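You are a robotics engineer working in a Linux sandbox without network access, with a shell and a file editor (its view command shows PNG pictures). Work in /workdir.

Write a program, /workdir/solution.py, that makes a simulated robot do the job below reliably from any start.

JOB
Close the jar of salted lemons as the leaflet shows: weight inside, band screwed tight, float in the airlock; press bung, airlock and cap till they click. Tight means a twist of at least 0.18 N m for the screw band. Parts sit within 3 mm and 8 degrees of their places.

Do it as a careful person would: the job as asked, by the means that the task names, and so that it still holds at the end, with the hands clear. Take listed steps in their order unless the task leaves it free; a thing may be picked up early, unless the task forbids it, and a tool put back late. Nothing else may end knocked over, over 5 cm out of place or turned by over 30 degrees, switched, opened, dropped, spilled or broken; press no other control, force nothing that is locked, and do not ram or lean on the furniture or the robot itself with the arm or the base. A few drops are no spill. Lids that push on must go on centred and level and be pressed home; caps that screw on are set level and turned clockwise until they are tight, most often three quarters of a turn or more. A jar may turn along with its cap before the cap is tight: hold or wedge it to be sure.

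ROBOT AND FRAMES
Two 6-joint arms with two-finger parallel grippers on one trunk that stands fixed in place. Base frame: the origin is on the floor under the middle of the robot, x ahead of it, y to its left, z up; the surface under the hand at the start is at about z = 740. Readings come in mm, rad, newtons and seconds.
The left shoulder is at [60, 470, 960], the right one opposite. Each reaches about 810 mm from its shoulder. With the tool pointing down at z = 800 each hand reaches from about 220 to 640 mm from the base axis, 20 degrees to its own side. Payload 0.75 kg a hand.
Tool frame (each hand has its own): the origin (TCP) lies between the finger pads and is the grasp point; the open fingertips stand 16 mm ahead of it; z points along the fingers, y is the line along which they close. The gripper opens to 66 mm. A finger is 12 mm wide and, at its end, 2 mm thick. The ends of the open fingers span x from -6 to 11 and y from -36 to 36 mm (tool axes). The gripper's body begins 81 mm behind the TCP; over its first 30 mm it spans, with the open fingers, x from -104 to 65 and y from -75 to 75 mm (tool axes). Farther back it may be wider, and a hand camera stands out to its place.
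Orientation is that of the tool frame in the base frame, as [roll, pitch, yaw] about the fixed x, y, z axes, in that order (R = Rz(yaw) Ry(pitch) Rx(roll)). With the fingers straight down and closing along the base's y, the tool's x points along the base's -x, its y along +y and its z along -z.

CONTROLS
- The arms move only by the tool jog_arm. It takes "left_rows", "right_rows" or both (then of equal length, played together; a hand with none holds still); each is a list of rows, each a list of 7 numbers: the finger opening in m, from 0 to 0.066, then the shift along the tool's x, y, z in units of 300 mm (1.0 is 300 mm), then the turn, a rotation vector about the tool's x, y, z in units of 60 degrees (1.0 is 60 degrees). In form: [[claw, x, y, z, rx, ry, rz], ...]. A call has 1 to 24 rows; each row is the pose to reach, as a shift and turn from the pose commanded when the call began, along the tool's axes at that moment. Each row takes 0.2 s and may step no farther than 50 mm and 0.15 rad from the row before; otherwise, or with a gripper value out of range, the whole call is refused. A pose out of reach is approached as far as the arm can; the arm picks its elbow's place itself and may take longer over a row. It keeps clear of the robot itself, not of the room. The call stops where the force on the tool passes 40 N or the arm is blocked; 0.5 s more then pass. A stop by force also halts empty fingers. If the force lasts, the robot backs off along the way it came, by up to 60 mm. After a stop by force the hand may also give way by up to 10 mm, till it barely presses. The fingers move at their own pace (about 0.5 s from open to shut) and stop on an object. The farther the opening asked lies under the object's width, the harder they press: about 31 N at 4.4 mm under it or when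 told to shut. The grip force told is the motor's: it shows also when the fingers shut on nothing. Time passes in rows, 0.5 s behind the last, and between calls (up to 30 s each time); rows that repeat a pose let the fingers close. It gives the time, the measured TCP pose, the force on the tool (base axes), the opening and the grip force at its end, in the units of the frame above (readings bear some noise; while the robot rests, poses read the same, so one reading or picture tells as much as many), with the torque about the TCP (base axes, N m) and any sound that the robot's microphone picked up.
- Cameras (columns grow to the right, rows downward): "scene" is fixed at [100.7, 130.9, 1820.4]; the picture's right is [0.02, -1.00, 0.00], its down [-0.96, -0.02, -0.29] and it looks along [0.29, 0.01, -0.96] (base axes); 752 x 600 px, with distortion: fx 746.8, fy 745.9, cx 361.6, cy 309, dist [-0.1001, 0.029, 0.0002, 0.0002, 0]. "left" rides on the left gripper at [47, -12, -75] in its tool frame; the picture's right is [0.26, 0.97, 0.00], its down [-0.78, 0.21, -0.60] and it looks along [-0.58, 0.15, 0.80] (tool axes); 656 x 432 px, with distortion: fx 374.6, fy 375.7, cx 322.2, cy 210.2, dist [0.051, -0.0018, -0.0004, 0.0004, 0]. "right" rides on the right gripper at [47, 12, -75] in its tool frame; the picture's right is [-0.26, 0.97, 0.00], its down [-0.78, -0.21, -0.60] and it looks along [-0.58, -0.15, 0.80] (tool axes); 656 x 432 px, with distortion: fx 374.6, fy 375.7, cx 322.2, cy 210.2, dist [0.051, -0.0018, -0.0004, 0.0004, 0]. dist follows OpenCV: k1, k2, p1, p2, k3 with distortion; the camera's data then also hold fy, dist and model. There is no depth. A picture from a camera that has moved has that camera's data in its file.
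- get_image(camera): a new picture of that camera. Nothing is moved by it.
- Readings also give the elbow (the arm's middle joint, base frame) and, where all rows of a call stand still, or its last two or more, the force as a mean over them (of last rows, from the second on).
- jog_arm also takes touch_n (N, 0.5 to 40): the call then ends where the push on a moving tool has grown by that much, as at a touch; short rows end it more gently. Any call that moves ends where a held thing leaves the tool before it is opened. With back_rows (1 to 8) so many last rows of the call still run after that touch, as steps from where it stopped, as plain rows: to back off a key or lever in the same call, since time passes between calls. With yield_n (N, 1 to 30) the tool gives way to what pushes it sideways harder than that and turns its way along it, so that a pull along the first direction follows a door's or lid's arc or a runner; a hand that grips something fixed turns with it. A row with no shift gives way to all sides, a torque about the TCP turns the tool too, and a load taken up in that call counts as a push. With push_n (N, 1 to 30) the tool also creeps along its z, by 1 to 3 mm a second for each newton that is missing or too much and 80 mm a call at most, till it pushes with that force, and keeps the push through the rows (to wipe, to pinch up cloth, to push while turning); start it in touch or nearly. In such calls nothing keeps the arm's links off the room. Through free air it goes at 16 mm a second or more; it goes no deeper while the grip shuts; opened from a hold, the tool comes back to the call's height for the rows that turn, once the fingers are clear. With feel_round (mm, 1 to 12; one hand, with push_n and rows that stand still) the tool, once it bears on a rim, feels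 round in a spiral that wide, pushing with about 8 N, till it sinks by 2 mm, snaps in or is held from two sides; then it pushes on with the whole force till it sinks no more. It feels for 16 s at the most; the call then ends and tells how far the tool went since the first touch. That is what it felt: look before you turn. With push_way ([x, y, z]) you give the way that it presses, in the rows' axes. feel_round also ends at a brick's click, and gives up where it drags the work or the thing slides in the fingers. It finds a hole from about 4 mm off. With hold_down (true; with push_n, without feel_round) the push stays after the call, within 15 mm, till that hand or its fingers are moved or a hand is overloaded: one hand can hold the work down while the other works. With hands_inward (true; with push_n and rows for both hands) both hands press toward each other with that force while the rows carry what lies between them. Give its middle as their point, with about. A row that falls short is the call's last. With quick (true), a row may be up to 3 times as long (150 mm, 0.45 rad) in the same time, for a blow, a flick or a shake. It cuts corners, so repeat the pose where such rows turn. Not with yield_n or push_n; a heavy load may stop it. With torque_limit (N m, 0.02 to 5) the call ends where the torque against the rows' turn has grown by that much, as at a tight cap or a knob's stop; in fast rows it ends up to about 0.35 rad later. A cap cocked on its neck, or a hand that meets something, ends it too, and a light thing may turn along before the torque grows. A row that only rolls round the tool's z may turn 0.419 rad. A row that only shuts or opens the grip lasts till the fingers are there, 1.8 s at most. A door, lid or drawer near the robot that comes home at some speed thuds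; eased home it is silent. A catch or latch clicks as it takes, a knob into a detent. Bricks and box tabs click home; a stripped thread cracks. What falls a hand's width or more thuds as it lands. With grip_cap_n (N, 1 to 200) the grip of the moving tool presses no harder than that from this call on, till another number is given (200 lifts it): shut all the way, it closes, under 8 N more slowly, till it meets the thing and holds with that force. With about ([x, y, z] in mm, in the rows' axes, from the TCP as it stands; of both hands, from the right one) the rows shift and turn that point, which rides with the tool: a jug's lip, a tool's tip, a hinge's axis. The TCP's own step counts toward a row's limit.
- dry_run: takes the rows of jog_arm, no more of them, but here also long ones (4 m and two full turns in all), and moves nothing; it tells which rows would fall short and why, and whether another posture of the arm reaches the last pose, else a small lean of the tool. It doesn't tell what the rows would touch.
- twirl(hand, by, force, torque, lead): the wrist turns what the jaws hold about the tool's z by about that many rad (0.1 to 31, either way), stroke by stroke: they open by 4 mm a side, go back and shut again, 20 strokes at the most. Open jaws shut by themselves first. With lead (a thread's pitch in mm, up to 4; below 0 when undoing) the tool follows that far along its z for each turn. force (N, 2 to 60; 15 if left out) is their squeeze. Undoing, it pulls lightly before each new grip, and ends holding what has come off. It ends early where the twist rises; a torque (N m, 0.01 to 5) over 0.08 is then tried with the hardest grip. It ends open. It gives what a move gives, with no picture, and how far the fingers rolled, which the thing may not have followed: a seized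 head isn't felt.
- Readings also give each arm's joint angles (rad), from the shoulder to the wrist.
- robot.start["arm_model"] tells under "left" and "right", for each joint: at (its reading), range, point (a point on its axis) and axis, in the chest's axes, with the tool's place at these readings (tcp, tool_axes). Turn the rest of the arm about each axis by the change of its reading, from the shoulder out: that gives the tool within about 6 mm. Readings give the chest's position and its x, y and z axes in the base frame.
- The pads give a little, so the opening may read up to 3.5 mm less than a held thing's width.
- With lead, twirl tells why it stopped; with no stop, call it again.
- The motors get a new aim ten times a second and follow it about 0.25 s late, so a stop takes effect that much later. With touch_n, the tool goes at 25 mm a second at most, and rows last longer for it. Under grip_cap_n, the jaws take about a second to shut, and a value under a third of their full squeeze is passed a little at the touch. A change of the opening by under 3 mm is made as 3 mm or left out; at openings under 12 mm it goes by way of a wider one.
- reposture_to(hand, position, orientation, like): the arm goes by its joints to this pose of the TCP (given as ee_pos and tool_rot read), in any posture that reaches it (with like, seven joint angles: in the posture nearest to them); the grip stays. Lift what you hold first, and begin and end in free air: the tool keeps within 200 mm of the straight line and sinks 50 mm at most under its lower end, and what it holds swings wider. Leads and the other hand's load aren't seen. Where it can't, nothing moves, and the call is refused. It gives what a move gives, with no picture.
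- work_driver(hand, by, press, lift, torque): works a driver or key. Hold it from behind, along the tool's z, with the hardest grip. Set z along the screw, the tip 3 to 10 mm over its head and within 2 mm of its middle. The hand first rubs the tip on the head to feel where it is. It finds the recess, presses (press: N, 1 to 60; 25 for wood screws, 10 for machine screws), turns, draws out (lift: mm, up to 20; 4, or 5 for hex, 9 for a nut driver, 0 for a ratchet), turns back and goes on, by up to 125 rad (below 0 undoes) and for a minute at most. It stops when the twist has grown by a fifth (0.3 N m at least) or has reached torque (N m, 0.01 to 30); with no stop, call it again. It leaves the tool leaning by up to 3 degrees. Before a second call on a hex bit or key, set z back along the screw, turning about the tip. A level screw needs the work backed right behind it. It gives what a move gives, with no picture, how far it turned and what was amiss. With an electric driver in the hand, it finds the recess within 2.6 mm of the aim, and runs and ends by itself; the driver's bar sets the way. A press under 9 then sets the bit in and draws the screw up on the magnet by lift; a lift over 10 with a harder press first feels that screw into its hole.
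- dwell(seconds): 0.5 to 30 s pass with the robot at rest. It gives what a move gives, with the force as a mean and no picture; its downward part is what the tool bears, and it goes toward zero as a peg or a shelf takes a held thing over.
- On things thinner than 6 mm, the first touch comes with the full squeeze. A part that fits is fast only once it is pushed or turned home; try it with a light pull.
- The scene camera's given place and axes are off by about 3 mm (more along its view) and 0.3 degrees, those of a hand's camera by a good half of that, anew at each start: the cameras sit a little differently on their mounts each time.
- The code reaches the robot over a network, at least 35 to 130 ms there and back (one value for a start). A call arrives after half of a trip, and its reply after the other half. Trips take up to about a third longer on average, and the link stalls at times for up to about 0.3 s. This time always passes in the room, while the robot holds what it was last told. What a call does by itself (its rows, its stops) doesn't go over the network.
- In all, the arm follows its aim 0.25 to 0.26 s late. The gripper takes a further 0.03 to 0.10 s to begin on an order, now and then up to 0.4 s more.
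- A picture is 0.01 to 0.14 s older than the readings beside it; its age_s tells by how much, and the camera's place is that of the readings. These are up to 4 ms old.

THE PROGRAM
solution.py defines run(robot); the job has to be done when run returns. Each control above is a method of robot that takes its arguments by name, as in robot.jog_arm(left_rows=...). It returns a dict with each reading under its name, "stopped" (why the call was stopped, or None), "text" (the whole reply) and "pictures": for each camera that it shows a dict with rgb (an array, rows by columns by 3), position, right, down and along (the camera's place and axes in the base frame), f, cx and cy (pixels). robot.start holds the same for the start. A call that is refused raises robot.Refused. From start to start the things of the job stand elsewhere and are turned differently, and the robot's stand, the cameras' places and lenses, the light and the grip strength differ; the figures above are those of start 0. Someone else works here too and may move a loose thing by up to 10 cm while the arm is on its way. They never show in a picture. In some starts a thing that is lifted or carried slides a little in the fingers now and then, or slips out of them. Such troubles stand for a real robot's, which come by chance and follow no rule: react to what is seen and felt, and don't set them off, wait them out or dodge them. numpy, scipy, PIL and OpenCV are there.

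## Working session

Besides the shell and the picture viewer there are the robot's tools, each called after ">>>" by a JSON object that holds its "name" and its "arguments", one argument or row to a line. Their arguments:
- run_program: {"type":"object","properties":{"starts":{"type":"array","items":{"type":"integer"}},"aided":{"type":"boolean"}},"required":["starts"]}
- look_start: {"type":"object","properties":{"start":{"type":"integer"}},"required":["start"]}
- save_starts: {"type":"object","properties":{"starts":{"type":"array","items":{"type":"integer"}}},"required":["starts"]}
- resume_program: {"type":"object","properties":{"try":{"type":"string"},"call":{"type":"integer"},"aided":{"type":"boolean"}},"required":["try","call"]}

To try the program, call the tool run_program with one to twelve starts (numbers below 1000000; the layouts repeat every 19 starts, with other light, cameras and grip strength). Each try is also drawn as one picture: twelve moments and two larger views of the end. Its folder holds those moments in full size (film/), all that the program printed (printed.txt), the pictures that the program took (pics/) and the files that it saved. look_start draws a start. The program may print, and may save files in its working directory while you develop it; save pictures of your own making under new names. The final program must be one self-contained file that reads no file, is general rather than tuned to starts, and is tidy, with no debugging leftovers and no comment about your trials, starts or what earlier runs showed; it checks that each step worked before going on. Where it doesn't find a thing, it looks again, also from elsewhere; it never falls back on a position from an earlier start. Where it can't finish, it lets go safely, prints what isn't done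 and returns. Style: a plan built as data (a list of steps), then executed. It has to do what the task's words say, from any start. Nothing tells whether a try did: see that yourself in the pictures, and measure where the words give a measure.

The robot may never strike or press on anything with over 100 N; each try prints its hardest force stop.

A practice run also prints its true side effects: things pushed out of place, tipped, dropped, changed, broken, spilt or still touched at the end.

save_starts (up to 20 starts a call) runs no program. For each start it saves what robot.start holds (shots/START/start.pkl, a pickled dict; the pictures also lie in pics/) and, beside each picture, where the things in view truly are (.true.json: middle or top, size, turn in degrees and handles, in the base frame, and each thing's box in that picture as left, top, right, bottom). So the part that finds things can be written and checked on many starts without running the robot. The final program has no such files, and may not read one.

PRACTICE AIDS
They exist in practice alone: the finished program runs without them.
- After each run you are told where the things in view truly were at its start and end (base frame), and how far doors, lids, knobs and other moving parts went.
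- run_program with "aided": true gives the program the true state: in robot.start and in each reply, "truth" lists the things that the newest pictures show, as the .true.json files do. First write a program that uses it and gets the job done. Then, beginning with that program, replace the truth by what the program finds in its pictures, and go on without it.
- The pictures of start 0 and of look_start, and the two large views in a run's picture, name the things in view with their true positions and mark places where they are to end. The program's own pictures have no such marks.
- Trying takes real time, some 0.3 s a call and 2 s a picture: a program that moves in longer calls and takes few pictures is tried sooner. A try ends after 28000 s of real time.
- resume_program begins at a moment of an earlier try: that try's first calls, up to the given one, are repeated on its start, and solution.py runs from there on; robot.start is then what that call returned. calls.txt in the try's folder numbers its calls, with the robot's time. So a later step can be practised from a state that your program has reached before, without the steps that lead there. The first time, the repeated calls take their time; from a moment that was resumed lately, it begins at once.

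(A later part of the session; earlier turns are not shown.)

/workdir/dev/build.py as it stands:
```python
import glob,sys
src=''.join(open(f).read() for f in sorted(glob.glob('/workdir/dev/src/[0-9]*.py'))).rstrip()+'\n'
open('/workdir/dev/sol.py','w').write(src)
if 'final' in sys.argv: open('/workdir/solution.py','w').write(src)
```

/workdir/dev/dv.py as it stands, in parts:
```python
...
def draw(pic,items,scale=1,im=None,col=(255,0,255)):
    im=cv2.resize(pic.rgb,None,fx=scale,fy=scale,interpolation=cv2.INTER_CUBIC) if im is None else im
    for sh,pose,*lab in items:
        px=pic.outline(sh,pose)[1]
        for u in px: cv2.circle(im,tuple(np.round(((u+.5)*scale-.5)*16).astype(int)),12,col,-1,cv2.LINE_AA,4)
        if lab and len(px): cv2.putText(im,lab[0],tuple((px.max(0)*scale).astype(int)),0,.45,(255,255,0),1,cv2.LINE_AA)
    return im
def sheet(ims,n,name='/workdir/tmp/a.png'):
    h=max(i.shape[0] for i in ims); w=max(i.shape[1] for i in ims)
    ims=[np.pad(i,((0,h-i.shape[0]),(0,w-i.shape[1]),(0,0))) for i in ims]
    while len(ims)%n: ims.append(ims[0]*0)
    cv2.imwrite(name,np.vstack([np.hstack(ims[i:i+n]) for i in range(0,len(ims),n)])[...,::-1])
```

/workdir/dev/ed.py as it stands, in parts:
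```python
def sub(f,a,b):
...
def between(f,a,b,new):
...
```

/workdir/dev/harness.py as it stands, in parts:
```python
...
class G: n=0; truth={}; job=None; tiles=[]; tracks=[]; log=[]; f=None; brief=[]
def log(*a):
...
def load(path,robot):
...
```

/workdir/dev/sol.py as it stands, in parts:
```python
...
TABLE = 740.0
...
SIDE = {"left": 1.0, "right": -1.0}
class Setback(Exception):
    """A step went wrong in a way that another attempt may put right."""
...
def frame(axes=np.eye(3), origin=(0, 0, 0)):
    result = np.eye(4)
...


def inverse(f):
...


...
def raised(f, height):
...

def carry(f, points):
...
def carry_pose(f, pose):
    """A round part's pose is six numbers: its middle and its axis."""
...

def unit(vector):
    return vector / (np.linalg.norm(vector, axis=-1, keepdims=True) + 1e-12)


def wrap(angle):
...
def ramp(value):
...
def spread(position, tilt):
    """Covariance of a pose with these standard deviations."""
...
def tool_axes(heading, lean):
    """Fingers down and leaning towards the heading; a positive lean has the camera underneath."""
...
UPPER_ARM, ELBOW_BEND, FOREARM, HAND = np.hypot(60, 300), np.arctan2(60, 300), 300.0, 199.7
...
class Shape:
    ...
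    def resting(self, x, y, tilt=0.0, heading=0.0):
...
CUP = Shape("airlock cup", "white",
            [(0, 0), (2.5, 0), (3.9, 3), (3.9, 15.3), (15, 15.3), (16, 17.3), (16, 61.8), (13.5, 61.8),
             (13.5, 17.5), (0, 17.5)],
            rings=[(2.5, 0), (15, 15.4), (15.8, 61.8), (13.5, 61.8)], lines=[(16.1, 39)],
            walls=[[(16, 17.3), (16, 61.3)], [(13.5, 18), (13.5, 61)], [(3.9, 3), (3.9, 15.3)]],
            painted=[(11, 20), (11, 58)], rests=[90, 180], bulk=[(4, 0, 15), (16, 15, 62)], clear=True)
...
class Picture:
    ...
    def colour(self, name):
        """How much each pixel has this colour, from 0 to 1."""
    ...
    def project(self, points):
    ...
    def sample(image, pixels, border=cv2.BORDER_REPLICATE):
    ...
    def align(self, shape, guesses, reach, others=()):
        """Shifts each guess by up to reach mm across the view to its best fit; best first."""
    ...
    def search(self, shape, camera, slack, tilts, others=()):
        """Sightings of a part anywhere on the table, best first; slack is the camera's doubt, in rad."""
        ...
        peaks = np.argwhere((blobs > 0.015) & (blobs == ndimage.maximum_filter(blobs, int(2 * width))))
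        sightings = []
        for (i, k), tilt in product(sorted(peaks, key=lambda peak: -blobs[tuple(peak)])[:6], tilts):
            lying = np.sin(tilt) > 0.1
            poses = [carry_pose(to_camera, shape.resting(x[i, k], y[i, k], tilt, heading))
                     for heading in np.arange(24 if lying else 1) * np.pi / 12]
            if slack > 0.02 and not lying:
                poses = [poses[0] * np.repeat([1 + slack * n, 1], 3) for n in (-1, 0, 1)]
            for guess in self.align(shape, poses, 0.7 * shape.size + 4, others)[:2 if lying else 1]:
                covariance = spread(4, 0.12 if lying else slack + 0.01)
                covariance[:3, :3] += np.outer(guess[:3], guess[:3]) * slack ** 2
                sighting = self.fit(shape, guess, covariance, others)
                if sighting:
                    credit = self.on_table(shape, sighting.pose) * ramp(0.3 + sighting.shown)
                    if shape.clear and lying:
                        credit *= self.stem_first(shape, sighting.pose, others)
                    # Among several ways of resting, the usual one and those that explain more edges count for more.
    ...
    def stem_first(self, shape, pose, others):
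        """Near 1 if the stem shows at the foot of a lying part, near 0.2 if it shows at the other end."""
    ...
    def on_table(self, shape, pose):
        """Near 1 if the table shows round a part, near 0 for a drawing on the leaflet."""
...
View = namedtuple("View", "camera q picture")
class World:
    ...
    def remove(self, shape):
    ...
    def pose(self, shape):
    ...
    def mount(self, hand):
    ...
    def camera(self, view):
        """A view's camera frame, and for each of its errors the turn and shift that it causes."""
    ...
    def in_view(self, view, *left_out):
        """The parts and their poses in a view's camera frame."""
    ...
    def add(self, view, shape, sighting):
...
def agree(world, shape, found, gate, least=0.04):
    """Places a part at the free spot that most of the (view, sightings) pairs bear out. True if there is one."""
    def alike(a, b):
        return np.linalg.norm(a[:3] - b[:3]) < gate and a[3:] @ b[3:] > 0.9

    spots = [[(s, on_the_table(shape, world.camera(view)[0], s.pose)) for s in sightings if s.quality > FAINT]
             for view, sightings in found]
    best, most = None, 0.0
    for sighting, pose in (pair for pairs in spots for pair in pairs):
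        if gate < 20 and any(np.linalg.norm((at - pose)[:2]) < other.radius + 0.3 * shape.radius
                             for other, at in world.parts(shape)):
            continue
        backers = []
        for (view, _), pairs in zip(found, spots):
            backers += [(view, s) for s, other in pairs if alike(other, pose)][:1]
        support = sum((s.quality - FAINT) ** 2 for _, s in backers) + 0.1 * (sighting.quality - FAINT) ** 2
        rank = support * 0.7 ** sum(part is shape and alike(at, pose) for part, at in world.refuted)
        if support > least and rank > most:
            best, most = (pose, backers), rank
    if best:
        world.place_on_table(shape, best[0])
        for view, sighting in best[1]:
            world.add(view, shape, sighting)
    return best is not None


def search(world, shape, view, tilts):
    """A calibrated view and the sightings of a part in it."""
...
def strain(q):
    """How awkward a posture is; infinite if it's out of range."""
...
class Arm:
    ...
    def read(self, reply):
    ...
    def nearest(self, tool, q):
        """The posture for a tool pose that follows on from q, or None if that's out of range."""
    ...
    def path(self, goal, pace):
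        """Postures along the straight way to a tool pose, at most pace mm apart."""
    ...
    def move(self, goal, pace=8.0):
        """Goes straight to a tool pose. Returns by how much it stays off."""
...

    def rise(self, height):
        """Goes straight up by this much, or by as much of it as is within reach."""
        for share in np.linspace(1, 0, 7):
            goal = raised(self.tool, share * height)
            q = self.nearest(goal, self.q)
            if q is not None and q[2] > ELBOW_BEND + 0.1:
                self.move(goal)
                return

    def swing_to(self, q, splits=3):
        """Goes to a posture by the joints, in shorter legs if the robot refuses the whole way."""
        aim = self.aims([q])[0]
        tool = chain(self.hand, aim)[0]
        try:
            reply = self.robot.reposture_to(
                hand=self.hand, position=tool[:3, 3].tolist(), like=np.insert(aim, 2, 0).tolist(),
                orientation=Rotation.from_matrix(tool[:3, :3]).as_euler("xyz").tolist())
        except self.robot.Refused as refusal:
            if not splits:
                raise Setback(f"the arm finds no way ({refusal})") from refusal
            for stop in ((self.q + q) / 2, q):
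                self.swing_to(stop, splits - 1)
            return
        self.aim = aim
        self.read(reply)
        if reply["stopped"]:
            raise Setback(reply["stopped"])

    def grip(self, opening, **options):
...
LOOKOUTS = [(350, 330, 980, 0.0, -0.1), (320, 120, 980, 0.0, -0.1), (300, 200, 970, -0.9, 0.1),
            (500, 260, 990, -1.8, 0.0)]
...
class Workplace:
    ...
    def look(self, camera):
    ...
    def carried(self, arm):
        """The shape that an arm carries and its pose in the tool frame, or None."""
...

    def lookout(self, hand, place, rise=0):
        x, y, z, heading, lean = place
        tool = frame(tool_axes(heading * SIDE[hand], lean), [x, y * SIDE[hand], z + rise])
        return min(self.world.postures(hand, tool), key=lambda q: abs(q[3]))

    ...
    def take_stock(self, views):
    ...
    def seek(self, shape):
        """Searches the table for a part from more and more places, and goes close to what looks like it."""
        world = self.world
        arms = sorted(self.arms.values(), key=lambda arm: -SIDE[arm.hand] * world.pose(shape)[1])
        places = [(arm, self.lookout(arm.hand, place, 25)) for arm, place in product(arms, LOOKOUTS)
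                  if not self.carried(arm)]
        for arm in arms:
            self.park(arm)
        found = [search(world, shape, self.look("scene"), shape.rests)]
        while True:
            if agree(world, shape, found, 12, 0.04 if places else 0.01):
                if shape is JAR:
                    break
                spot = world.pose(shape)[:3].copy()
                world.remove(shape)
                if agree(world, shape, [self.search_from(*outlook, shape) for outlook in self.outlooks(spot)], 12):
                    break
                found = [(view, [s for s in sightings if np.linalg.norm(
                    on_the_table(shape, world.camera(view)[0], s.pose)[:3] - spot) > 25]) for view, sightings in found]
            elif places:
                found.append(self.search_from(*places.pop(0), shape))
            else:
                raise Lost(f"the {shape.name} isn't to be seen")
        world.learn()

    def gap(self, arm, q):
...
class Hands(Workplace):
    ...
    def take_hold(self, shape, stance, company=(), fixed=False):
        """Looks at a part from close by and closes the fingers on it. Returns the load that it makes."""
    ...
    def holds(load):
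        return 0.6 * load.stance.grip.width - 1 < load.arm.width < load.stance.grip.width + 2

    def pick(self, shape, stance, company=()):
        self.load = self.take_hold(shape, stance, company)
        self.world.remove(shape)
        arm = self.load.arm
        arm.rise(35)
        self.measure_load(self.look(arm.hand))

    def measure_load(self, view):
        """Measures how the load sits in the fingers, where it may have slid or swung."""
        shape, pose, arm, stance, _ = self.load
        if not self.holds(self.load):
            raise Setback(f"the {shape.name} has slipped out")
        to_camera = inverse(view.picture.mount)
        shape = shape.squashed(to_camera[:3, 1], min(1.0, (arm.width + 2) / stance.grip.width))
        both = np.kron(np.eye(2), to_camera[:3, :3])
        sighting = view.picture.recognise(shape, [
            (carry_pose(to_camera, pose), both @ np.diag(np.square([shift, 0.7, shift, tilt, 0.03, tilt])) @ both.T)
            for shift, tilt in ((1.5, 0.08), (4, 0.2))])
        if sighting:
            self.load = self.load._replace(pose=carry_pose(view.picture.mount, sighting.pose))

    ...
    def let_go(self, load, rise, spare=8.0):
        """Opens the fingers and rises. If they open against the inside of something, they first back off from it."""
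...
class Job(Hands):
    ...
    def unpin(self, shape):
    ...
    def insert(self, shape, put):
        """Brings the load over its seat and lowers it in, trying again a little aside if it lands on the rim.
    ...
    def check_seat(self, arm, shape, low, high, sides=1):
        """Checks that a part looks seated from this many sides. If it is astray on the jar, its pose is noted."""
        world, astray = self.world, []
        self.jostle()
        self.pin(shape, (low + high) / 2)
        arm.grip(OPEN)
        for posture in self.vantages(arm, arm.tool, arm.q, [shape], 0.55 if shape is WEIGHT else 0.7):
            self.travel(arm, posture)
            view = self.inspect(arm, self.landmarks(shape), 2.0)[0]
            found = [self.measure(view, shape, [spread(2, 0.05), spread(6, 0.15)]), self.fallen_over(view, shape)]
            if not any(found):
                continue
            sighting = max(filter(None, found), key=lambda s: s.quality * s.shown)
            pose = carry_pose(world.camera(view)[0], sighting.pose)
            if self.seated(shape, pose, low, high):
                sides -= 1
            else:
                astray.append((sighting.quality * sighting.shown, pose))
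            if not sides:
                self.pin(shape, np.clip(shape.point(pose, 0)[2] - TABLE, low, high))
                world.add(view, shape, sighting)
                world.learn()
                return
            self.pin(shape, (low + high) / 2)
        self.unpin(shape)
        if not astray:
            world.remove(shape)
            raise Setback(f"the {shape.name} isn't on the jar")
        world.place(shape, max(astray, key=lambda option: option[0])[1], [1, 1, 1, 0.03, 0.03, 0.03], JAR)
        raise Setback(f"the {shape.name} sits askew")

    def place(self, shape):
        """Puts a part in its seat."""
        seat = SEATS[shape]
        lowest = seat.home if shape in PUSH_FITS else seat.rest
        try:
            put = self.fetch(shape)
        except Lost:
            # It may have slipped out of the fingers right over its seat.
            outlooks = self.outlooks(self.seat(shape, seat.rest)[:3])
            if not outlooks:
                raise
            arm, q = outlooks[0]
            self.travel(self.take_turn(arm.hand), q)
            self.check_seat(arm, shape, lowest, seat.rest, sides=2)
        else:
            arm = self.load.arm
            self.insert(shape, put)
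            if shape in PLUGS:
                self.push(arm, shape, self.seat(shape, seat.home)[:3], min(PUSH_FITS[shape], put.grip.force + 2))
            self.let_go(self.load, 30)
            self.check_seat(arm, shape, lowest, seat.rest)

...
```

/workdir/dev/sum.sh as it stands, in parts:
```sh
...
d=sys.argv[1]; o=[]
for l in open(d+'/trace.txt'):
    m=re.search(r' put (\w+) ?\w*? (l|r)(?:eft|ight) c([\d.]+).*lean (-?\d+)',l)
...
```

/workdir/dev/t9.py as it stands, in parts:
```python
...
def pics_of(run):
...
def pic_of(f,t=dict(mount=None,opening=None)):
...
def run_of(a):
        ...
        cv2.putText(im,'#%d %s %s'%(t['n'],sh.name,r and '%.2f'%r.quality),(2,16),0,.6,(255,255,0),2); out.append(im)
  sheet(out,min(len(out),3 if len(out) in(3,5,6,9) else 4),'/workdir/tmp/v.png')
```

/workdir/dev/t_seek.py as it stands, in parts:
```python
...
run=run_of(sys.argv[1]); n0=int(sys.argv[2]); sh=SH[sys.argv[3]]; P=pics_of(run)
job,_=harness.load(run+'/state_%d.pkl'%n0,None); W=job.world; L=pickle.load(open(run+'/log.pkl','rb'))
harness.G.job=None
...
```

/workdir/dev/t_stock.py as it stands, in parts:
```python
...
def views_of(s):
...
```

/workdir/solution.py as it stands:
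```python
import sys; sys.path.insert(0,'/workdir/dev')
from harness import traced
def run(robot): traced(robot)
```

```bash
cd /workdir/dev && cat src/60_room.py && cat > t_blob.py <<'E'
from t9 import *
import harness
run=run_of('076:1121'); P=pics_of(run); sh=CUP
job,_=harness.load(run+'/state_308.pkl',None); W=job.world; L=pickle.load(open(run+'/log.pkl','rb')); harness.G.job=None
ims=[]
for n in (310,312):
    cam=P[n].split('_')[-1][:-4]
    if cam=='scene': v=View(cam,None,pic_of(P[n]))
    else:
        e=[l for l in L if l['hand']==cam and l['n']<=n][-1]; v=View(cam,e['q'],pic_of(P[n],dict(mount=W.mount(cam),opening=e['w'])))
    self=v.picture; camera=W.camera(v)[0]; shape=sh
    x, y = np.meshgrid(np.arange(150, 800, 2.5), np.arange(-600, 600, 2.5), indexing="ij")
    z = TABLE + 16
    points = carry(inverse(camera), np.dstack([x, y, z + 0 * x])); pixels = self.project(points)
    shown = self.sample(self.uncovered, pixels / 4, cv2.BORDER_CONSTANT) * (points[..., 2] > 20)
    tint, table = (self.sample(self.colour(name), pixels) * shown for name in (shape.colour, "table"))
    width = shape.radius / 2.5
    blobs = cv2.GaussianBlur(tint, (0, 0), 0.7 * width) - cv2.GaussianBlur(tint, (0, 0), 1.8 * width)
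    blobs *= ramp(0.1 + 3 * cv2.GaussianBlur(table, (0, 0), 1.5 * width))
    peaks = np.argwhere((blobs > 0.015) & (blobs == ndimage.maximum_filter(blobs, int(2 * width))))
    print([(int(x[tuple(p)]),int(y[tuple(p)]),round(float(blobs[tuple(p)]),2)) for p in sorted(peaks, key=lambda peak: -blobs[tuple(peak)])[:12]])
    ims+=[(np.dstack([tint,table*.6,1-shown*1.0])*255).astype(np.uint8)[::-1,::-1],np.repeat((ramp(blobs*2)*255).astype(np.uint8)[::-1,::-1,None],3,2)]
sheet(ims,2,'/workdir/tmp/v.png')
E
python t_blob.py; rm -f trace.txt
```

```text
# ---------------------------------------------------------------- what is in the way

# The levels at which the outline has the colour, the turns tried (degrees), the least distance from
# the robot, the margin to add, and how far the front leans back over the whole height.
Furnishing = namedtuple("Furnishing", "colour levels length width height turns nearest margin slant")
FURNISHINGS = [Furnishing("warm", (0,), 420, 193, 267, range(-30, 31, 2), 480, 2, 130),  # leaflet
               Furnishing("wood", (28,), 124, 56, 28, range(-90, 90, 3), 250, 1, 0),  # drainer
               Furnishing("wood", (12, 60, 120), 48, 48, 182, (0,), 450, 10, 0)]  # salt mill
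CELL = 3.0
GRID = np.dstack(np.meshgrid(np.arange(150, 900, CELL), np.arange(-600, 600, CELL), indexing="ij"))


def level_map(world, views, colour, height, blocks=()):
    """The mean of a colour on a level plane, over the views in which no block hides the cell."""
    cells = np.dstack([GRID, np.full(GRID.shape[:2], TABLE + height)])
    total = count = 0
    for view in views:
        picture, camera = view.picture, world.camera(view)[0]
        points = carry(inverse(camera), cells)
        pixels = picture.project(points)
        shown = picture.sample(picture.uncovered, pixels / 4, cv2.BORDER_CONSTANT) * (points[..., 2] > 20)
        for planes in blocks:
            shown *= passes(camera[:3, 3], cells - camera[:3, 3], planes)
        total, count = total + shown * picture.sample(picture.colour(colour), pixels), count + shown
    return (total / np.maximum(count, 1.5)).astype(np.float32)


def block(place, width, length, height, margin=0.0, slant=0.0):
    """A block that stands on the table, as a convex solid."""
    normals = unit(np.array([(-1, 0, slant / height), (1, 0, 0), (0, 1, 0), (0, -1, 0), UP])) @ place[:3, :3].T
    points = np.array([(-width, 0, 0), (width, 0, 0), (0, length, 0), (0, -length, 0), (0, 0, 2 * height)]) / 2
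    return np.c_[normals, (normals * carry(place, points)).sum(1) + margin]


def find_block(world, views, thing, blocks):
    """The block that a furnishing takes up, or None if it doesn't show."""
    tint = np.min([level_map(world, views, thing.colour, level, blocks) for level in thing.levels], axis=0)
    span = int(np.hypot(thing.length, thing.width) / 2 / CELL) + 6
    around = np.dstack(np.mgrid[-span:span + 1, -span:span + 1]) * CELL
    most, place = 0.3, None
    for angle in np.radians(thing.turns):
        outside = (np.abs(around @ turn_z(angle)[:2, :2]) - [thing.width / 2, thing.length / 2]).max(2)
        rim = -outside * np.exp(-(outside / 7) ** 2)
        kernel = sum(sign * part / part.sum() for sign, part in ((1, ramp(rim)), (-1, ramp(-rim)), (0.3, outside < 0)))
        score = cv2.filter2D(tint, -1, kernel, borderType=cv2.BORDER_REPLICATE) * (GRID[..., 0] > thing.nearest)
        if score.max() > most:
            most, place = score.max(), frame(turn_z(angle), [*GRID.reshape(-1, 2)[score.argmax()], TABLE])
    if place is None:
        return None
    return block(place, thing.width, thing.length, thing.height, thing.margin, thing.slant)


class Room:
    """The table top and the furnishings on and beside it."""

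    def __init__(self):
        self.blocks = [block(frame(origin=[0, 0, TABLE]), 360, 1400, 95)]  # the robot's own plate
        self.inland = np.zeros(GRID.shape[:2])  # distance from the table's edge

    def map_out(self, world, views):
        table = level_map(world, views, "table", 0)
        on_top = cv2.morphologyEx((table > 0.3).astype(np.uint8), cv2.MORPH_CLOSE, np.ones((33, 33), np.uint8))
        self.inland = cv2.distanceTransform(np.pad(on_top, 1), cv2.DIST_L2, 3)[1:-1, 1:-1] * CELL
        middle = (np.abs(GRID[:, 0, 0] - 420) < 80)
        off_top = (np.median(on_top[middle], axis=0) < 0.5) & (GRID[0, :, 1] < -200)
        edge = GRID[0, off_top, 1].max(initial=-600)
        for thing in FURNISHINGS:
            planes = find_block(world, views, thing, self.blocks)
            if planes is not None:
                self.blocks.append(planes)
        self.blocks.append(block(frame(origin=[650, edge - 250, TABLE]), 400, 400, 255))  # the plant's table

    def distance(self, points, parts):
        """Distance of each point from the furnishings and from the parts, given as (shape, pose)."""
        distances = [(points @ planes[:, :3].T - planes[:, 3]).max(-1) for planes in self.blocks]
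        for shape, pose in parts:
            along = (points - pose[:3]) @ pose[3:]
            off_axis = np.linalg.norm(points - pose[:3] - along[..., None] * pose[3:], axis=-1)
            for radius, low, high in shape.bulk:
                gaps = np.array([off_axis - radius, np.abs(along + (shape.height - low - high) / 2) - (high - low) / 2])
                distances.append(np.linalg.norm(np.maximum(gaps, 0), axis=0) + np.minimum(gaps.max(0), 0))
        return np.min([np.full(len(points), 1000.0), *distances], axis=0)


[(482, 445, 0.37), (540, -5, 0.32), (235, -55, 0.29), (570, 552, 0.29), (395, 547, 0.28), (700, 342, 0.28), (235, -155, 0.25), (482, -100, 0.23), (235, 40, 0.23), (235, 150, 0.22), (540, 205, 0.22), (540, 65, 0.21)]
[(470, 455, 0.43), (555, 335, 0.28), (542, 515, 0.27), (585, 515, 0.25), (687, 347, 0.21), (545, 265, 0.18), (392, 510, 0.17), (435, 115, 0.15), (755, 490, 0.14), (375, 210, 0.13), (297, 507, 0.13), (485, 252, 0.12)]
```

View /workdir/tmp/v.png

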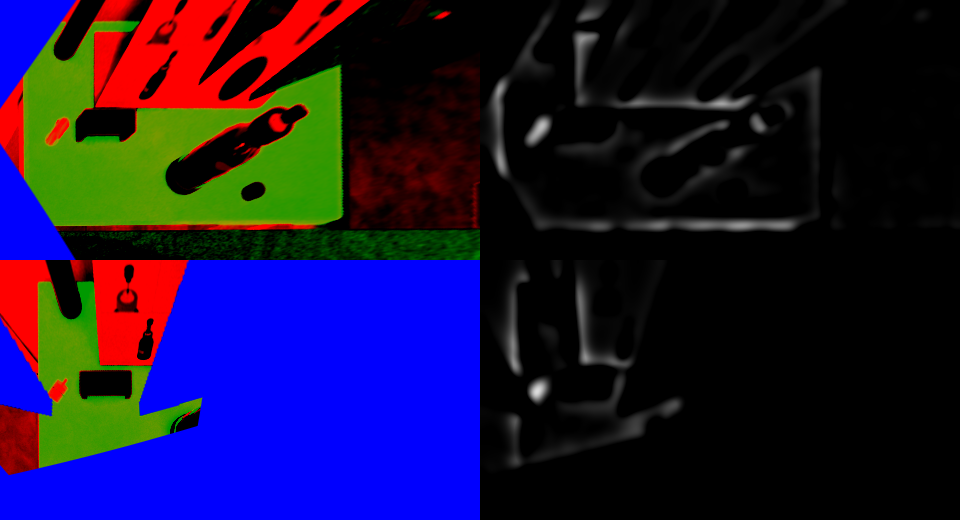

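```bash
cd /workdir/dev && cat >> t_blob.py <<'E'
others=W.in_view(v,sh); to_camera=inverse(camera)
poses=[carry_pose(to_camera, shape.resting(470,455, np.pi/2, heading)) for heading in np.arange(24) * np.pi / 12]
it=[]
for g in self.align(shape,poses,0.7*shape.size+4,others)[:8]:
    s=self.fit(shape,g,spread(4,.12),others)
    print(carry_pose(camera,g),'q %.2f sh %.2f tab %.2f stem %.2f'%(s.quality,s.shown,self.on_table(shape,s.pose),self.stem_first(shape,s.pose,others)),carry_pose(camera,s.pose)); it.append((shape,s.pose))
sheet([draw(self,[i],2)[200:600,600:1000] for i in it[:6]],3,'/workdir/tmp/v.png')
E
python t_blob.py | tail -8; rm -f trace.txt
```

```text
[463.1 460.7 753.    0.9  -0.5   0. ] q 0.37 sh 0.76 tab 1.00 stem 0.34 [465.  461.2 751.5   0.8  -0.6  -0. ]
[465.6 461.3 754.6   0.7  -0.7   0. ] q 0.36 sh 0.75 tab 1.00 stem 0.33 [465.5 461.2 751.8   0.8  -0.6   0. ]
[475.3 452.1 758.5  -0.9   0.5  -0. ] q 0.26 sh 0.85 tab 1.00 stem 1.00 [476.6 451.  758.3  -0.8   0.5  -0. ]
[477.8 449.5 759.5  -0.7   0.7   0. ] q 0.36 sh 0.82 tab 1.00 stem 1.00 [476.2 450.6 757.8  -0.8   0.6  -0. ]
[472.6 469.3 760.1   0.9   0.5   0. ] q 0.05 sh 0.70 tab 1.00 stem 1.00 [471.9 469.5 760.2   0.9   0.5   0. ]
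[484.  474.3 767.5  -0.9  -0.5  -0. ] q 0.07 sh 0.71 tab 1.00 stem 0.35 [483.1 474.3 767.3  -0.9  -0.5  -0. ]
[458.8 459.6 750.4   0.7   0.7   0. ] q 0.15 sh 0.78 tab 1.00 stem 0.76 [458.  459.3 749.9   0.6   0.8   0. ]
[474.4 476.1 762.3  -0.7  -0.7  -0. ] q 0.16 sh 0.65 tab 1.00 stem 0.49 [472.5 478.3 762.2  -0.6  -0.8  -0. ]
```

View /workdir/tmp/v.png

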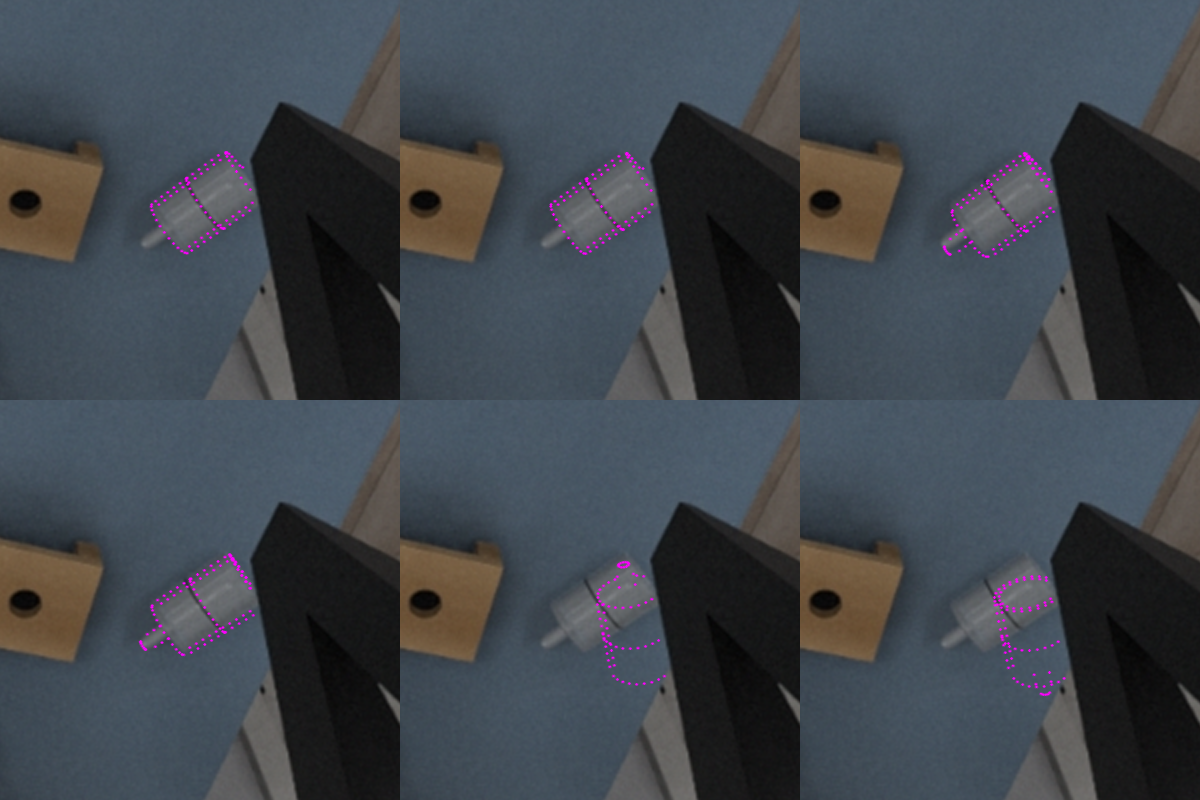

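```bash
cd /workdir && python - <<'E'
import glob,re,collections,numpy as np
W=collections.defaultdict(list); R=collections.defaultdict(list)
for f in sorted(glob.glob('runs/0[5-7]*/trace.txt')):
    L=open(f).read().split('\n'); cur=None
    for i,l in enumerate(L):
        m=re.search(r' take ([\w ]+?) (left|right) c\S+ w(\d+)',l)
        if m: cur=(m[1],m[3])
        m=re.search(r'grip width (\S+)',l)
        if m and cur:
            W[cur].append(float(m[1]))
            nxt=[x for x in L[i+1:i+8] if 'TRUE-MOVE' not in x][0]
            mm=re.search(r'move z\S+ off \[ *(\S+) +(\S+) +(\S+) *\]',nxt)
            if mm: R[cur].append(float(mm[3]))
for k,v in sorted(W.items()): print(k,len(v),np.round(np.sort(v)[:6],1),np.percentile(v,[50,100]),'| rise miss',np.sort(R[k])[:4] if R[k] else '')
E
grep -B2 ASTRAY runs/0[67]*/trace.txt | grep -v "NONE\|^--\|see band\|see jar\|travel" | sed 's/runs\///; s/\/trace.txt//; s/_start/:/' | cut -c1-100 | awk '/see/{q=$0; sub(/.* q/,"q",q); sub(/ d .*/,"",q); next} /ASTRAY/{print $0, q}' | sed 's/ height / h/; s/ aside / a/; s/ tilt / t/; s/ASTRAY //; s/\.0,//g' | tail -50
```

```text
071:1111:#404 float h214.8 a5.3 t95.7 [346 -125 955.0] q0.71 sh1.00
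071:1111:#406 float h214.0 a4.9 t89.7 [346 -125 955.0] q0.61 sh0.65
071:1111:#559 cap h210.2 a4.0 t13.9 [339 -123 962.0] q0.25 sh1.00
072:1130:#418 float h214.1 a8.3 t93.0 [346 -132 955.0] q0.70 sh1.00
072:1130:#422 float h221.9 a4.9 t91.9 [346 -132 955.0] q0.61 sh1.00
076:1121:#369 airlock cup h132.3 a13.5 t16.2 [471 446 756.0] q0.27 sh0.98Traceback (most recent call last):
  File "<stdin>", line 11, in <module>
IndexError: list index out of range
```

```bash
cd /workdir && python - <<'E'
import glob,re,collections,numpy as np
W=collections.defaultdict(list); R=collections.defaultdict(list)
for f in sorted(glob.glob('runs/0[5-7]*/trace.txt')):
    L=open(f).read().split('\n'); cur=None
    for i,l in enumerate(L):
        m=re.search(r' take ([\w ]+?) (left|right) c\S+ w(\d+)',l)
        if m: cur=(m[1],m[3])
        m=re.search(r'grip width (\S+)',l)
        if m and cur:
            W[cur].append(float(m[1]))
            nxt=([x for x in L[i+1:i+8] if 'TRUE-MOVE' not in x]+[''])[0]
            mm=re.search(r'move z\S+ off \[ *(\S+) +(\S+) +(\S+) *\]',nxt)
            if mm: R[cur].append(float(mm[3]))
for k,v in sorted(W.items()): print(k,len(v),np.round(np.sort(v)[:6],1),np.percentile(v,[50,100]),'| rise miss',np.sort(R[k])[:4] if R[k] else '')
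E
grep -h -c "" /dev/null; grep "sits askew" runs/0[4-7]*/printed.txt | sed 's/runs\///; s/\/printed.txt//; s/_start/:/' | cut -c1-80 | awk -F'[:#]' '{k=$1":"$2; c[k]++; t[k]=$NF} END{for(k in c) print k,c[k],t[k]}' | sort
```

```text
('airlock cup', '32') 94 [ 0.   0.   0.  21.4 29.9 30. ] [30.4 31. ] | rise miss [-21.1  -2.7  -2.3  -2.1]
('airlock cup', '8') 12 [6.2 6.4 6.4 6.4 6.4 6.5] [6.5 6.7] | rise miss [-1.5 -1.3 -1.2 -1. ]
('band', '58') 429 [0. 0. 0. 0. 0. 0.] [57.6 58.3] | rise miss [-4.1 -3.8 -3.6 -3.5]
('bung', '23') 85 [0. 0. 0. 0. 0. 0.] [19.1 20.2] | rise miss [-2.3 -2.1 -2.1 -2. ]
('cap', '38') 99 [ 0.   0.   0.   0.   0.  20.8] [37.7 38.2] | rise miss [-3.6 -3.1 -3.  -2.7]
('float', '18') 89 [ 0.   0.   0.   0.   0.  16.4] [16.8 30.1] | rise miss [-3.5 -3.4 -3.4 -3.3]
('lid', '25') 87 [0. 0. 0. 0. 0. 0.] [23.6 24. ] | rise miss [-5.  -2.9 -2.8 -2.4]
('weight', '14') 94 [0. 0. 0. 0. 0. 0.] [12.4 12.6] | rise miss [-4.3 -4.3 -3.6 -3.4]
('weight', '40') 2 [38.2 38.2] [38.2 38.2] | rise miss [-1.3 -1. ]
0
041:57 2  the bung sits askew
069:1107 2  the cap sits askew
071:1111 2  the cap sits askew
072:1130 1  the float sits askew
073:104 7  Setback('the weight sits askew')
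073:106 1  the bung sits askew
076:1121 1  the airlock cup sits askew
```

```bash
cd /workdir && python - <<'E'
import glob,pickle,collections,numpy as np
W=collections.defaultdict(list)
for f in sorted(glob.glob('runs/0[5-7]*/log.pkl')):
    L=pickle.load(open(f,'rb')); last=None; seq=[]
    for l in L+[dict(held=None)]:
        if l['held']!=last:
            if last and seq:
                h=seq[0][0]; w=[x[1] for x in seq if x[0]==h and x[1]>1]
                if w: W[last].append((round(min(w),1),f[5:8]+':'+f.split('start')[1].split('/')[0]))
            seq=[]; last=l['held']
        if l['held']: seq.append((l['hand'],l['w']))
for k,v in W.items(): print(k,len(v),sorted(v)[:6] if 'cup' not in k else [x for x in sorted(v) if x[0]>8][:6])
E
```

```text
weight 86 [(12.0, '076:1121'), (12.2, '051:73'), (12.2, '052:79'), (12.2, '053:80'), (12.2, '053:80'), (12.2, '054:90')]
lid 79 [(22.0, '053:83'), (23.2, '052:79'), (23.2, '053:81'), (23.2, '054:93'), (23.2, '065:1017'), (23.2, '068:1100')]
band 81 [(56.9, '051:71'), (56.9, '064:53'), (56.9, '076:1121'), (57.0, '052:79'), (57.0, '054:90'), (57.0, '068:1104')]
bung 78 [(17.7, '064:95'), (17.8, '051:76'), (17.8, '065:1018'), (17.8, '071:1111'), (17.9, '051:71'), (18.0, '054:86')]
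airlock cup 83 [(21.0, '076:1121'), (29.9, '051:76'), (29.9, '064:54'), (29.9, '066:1036'), (29.9, '069:1108'), (30.0, '065:1005')]
float 83 [(16.2, '067:1065'), (16.4, '054:90'), (16.4, '068:1104'), (16.4, '068:1105'), (16.4, '076:1123'), (16.5, '051:76')]
cap 92 [(26.0, '071:1111'), (30.4, '069:1107'), (37.2, '076:1118'), (37.3, '053:81'), (37.4, '051:73'), (37.4, '052:80')]
```

```bash
cd /workdir/dev && python - <<'E'
from ed import *
sub('40_vision.py','others)[:2 if lying else 1]:','others)[:4 if lying else 1]:')
sub('83_hands.py','return 0.6 * load.stance.grip.width - 1','return 0.75 * load.stance.grip.width - 1')
between('83_hands.py','    def pick(self','    def measure_load','''    def pick(self, shape, stance, company=()):
        """Takes up a part. If the arm sags as it would under the jar, it sets that back and lets go."""
        self.load = self.take_hold(shape, stance, company)
        self.world.remove(shape)
        arm, start = self.load.arm, self.load.arm.tool
        if arm.rise(35) > 12:
            arm.move(start, 2)
            self.let_go(self.load, 30)
            raise Setback(f"the {shape.name} doesn't come off")
        self.measure_load(self.look(arm.hand))

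''')
between('70_motion.py','    def rise(self','    def swing_to','''    def rise(self, height):
        """Goes straight up by this much, or by as much of it as is within reach. Returns by how much it stays low."""
        for share in np.linspace(1, 0, 7):
            goal = raised(self.tool, share * height)
            q = self.nearest(goal, self.q)
            if q is not None and q[2] > ELBOW_BEND + 0.1:
                return -self.move(goal)[2]
        return 0.0

''')
sub('80_work.py','''        places = [(arm, self.lookout(arm.hand, place, 25)) for arm, place in product(arms, LOOKOUTS)
                  if not self.carried(arm)]
''','''        places = [(arm, self.lookout(arm.hand, place, shift))
                  for shift, arm, place in product([(0, 0, 25), (-20, 80, 25)], arms, LOOKOUTS)]
        places = [(arm, q) for arm, q in places if not self.carried(arm) and self.gap(arm, q) > 15]
''')
sub('80_work.py','''    def lookout(self, hand, place, rise=0):
        x, y, z, heading, lean = place
        tool = frame(tool_axes(heading * SIDE[hand], lean), [x, y * SIDE[hand], z + rise])
''','''    def lookout(self, hand, place, shift=0):
        (x, y, z), heading, lean = np.add(place[:3], shift), *place[3:]
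        tool = frame(tool_axes(heading * SIDE[hand], lean), [x, y * SIDE[hand], z])
''')
sub('85_job.py','''            if not outlooks:
                raise
''','''            if not outlooks or all(part is not shape for part, *_ in self.tried):
                raise
''')
sub('85_job.py','''                astray.append((sighting.quality * sighting.shown, pose))
''','''                astray.append((sighting.quality, pose))
''')
sub('85_job.py','''        self.unpin(shape)
        if not astray:
''','''        self.unpin(shape)
        astray = [(quality, pose) for quality, pose in astray
                  if quality > 0.5 or sum(alike(pose, other, 8) for _, other in astray) > 1]
        if not astray:
''')
sub('85_job.py','''        """Checks that a part looks seated from this many sides. If it is astray on the jar, its pose is noted."""
''','''        """Checks that a part looks seated from this many sides.

        If it is astray on the jar, plainly so or alike from two sides, its pose is noted.
        """
''')
sub('55_stock.py','''    def alike(a, b):
        return np.linalg.norm(a[:3] - b[:3]) < gate and a[3:] @ b[3:] > 0.9

''','')
sub('55_stock.py','if alike(other, pose)]','if alike(other, pose, gate)]')
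sub('55_stock.py','part is shape and alike(at, pose) for','part is shape and alike(at, pose, gate) for')
sub('10_geom.py','''def unit(vector):''','''def alike(a, b, gate):
    """Whether two poses lie within this distance and point about the same way."""
    return np.linalg.norm(a[:3] - b[:3]) < gate and a[3:] @ b[3:] > 0.9


def unit(vector):''')
E
python build.py; awk 'length>120' sol.py; python t_seek.py 076:1121 308 "airlock cup" 318 2>&1 | cut -c1-220; rm -f trace.txt
python - <<'E'
import sys; sys.path.insert(0,'/workdir/dev')
from t9 import *
import harness
for r in ('076:1121','076:1117','076:1115','076:1122'):
    job,_=harness.load(run_of(r)+'/state_21.pkl' if os.path.exists(run_of(r)+'/state_21.pkl') else sorted(glob.glob(run_of(r)+'/state_*.pkl'),key=os.path.getmtime)[0],None); harness.G.job=None
    print(r,[[round(job.gap(a,job.lookout(a.hand,p,s))) for p in LOOKOUTS] for s in [(0,0,25),(-20,80,25)] for a in job.arms.values()])
print([round(strain(job.lookout(h,p,(-20,80,25))),1) for h in SIDE for p in LOOKOUTS])
E
ls /workdir/dev/data* ; ls /workdir/tmp/job*.pkl | wc -l; cat data.py | head -30
```

```text
308 345_left.png [('0.27/0.59', [768, -231, 756, 0, -10, 0]), ('0.24/0.40', [759, -277, 756, -10, 0, 0])]
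310 347_scene.png [('0.29/1.00', [474, 450, 756, -8, 6, 0]), ('0.25/1.00', [463, 460, 756, 7, -7, 0])]
312 349_left.png [('0.48/0.83', [477, 451, 756, -8, 6, 0]), ('0.33/1.00', [563, 319, 756, -1, 10, 0])]
314 351_left.png [('0.13/0.56', [229, 345, 756, 10, 0, 0]), ('0.12/0.55', [245, 345, 756, 0, 10, 0])]
316 353_left.png [('0.31/1.00', [559, -31, 756, 5, 8, 0]), ('0.18/0.42', [563, 240, 771, 0, 0, -10])]
318 355_left.png [('0.40/0.61', [242, 230, 756, 4, -9, 0]), ('0.34/1.00', [648, -180, 756, 4, 9, 0])]
076:1121 [[160, 119, 132, 116], [64, 139, 87, 50], [153, 128, 143, 110], [79, 99, 97, 3]]
076:1117 [[147, 153, 143, 66], [85, 115, 143, 94], [150, 153, 143, 80], [79, 144, 141, 83]]
076:1115 [[147, 153, 143, 75], [64, 114, 117, 82], [153, 153, 143, 87], [79, 113, 99, 29]]
076:1122 [[160, 153, 143, 229], [64, 153, 143, 112], [153, 153, 143, 228], [79, 153, 112, 65]]
[np.float64(0.0), np.float64(0.0), np.float64(0.0), np.float64(0.1), np.float64(0.0), np.float64(0.0), np.float64(0.0), np.float64(0.1)]
/workdir/dev/data.py
19
import pickle,glob,json,numpy as np
def survey(s):
    d=f'/workdir/runs/{9 if s<31 else 10:03d}_start{s}/log.pkl'; L=[e for e in pickle.load(open(d,'rb')) if e['kind']=='pic']
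    st=pickle.load(open(d.replace('log','start'),'rb')); th={}
    for e in [dict(r=st)]+L:
        for t in e['r']['truth']: th[t['name']]=t
    return st,L,th
```

```bash
cd /workdir/dev && ls -d ../runs/009* ../runs/010* | sed 's/.*start//' | tr '\n' ' '; cat > t_cup.py <<'E'
from t_stock import *
for s in eval(sys.argv[1]):
    job,V,th=views_of(s); t0=time.time(); job.take_stock(V); W=job.world
    t=th['airlock cup']
    if CUP not in W.placed: print(s,'MISSING',end='; '); continue
    p=W.pose(CUP); print(s,'%.0f'%np.linalg.norm((p[:3]-t['centre'])[:2]),'%.0f'%np.degrees(wrap(np.arctan2(p[4],p[3])-np.radians(t['yaw']))),[x.name for x in SHAPES if x not in W.placed] or '',end='; ',flush=True)
E
S=$(ls -d ../runs/009* ../runs/010* | sed 's/.*start//' | tr '\n' ','); (python t_cup.py "[$S][::2]" > ../tmp/a.txt & python t_cup.py "[$S][1::2]" > ../tmp/b.txt; wait); echo; cat ../tmp/a.txt ../tmp/b.txt
```

```text
19 20 21 22 23 24 25 26 27 28 29 30 31 32 33 34 35 36 37 
19 3 1 ; 21 1 -0 ; 23 7 0 ; 25 1 0 ; 27 3 1 ; 29 3 -71 ; 31 3 -0 ; 33 0 74 ; 35 5 0 ; 37 3 0 ; 20 1 42 ; 22 2 -0 ; 24 3 -0 ; 26 2 -90 ; 28 1 -89 ; 30 4 -0 ; 32 2 -1 ; 34 3 -89 ; 36 5 0 ; 
```

```bash
cd /workdir/dev && cp sol.py /tmp/new_sol.py && cp old/final_v1.py sol.py && (python t_cup.py "[29,33,20]" > ../tmp/a.txt & python t_cup.py "[26,28,34]" > ../tmp/b.txt; wait); python build.py; cat ../tmp/a.txt ../tmp/b.txt
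```

```text
29 3 -71 ; 33 0 74 ; 20 1 42 ; 26 2 -90 ; 28 1 -89 ; 34 3 -89 ; 
```

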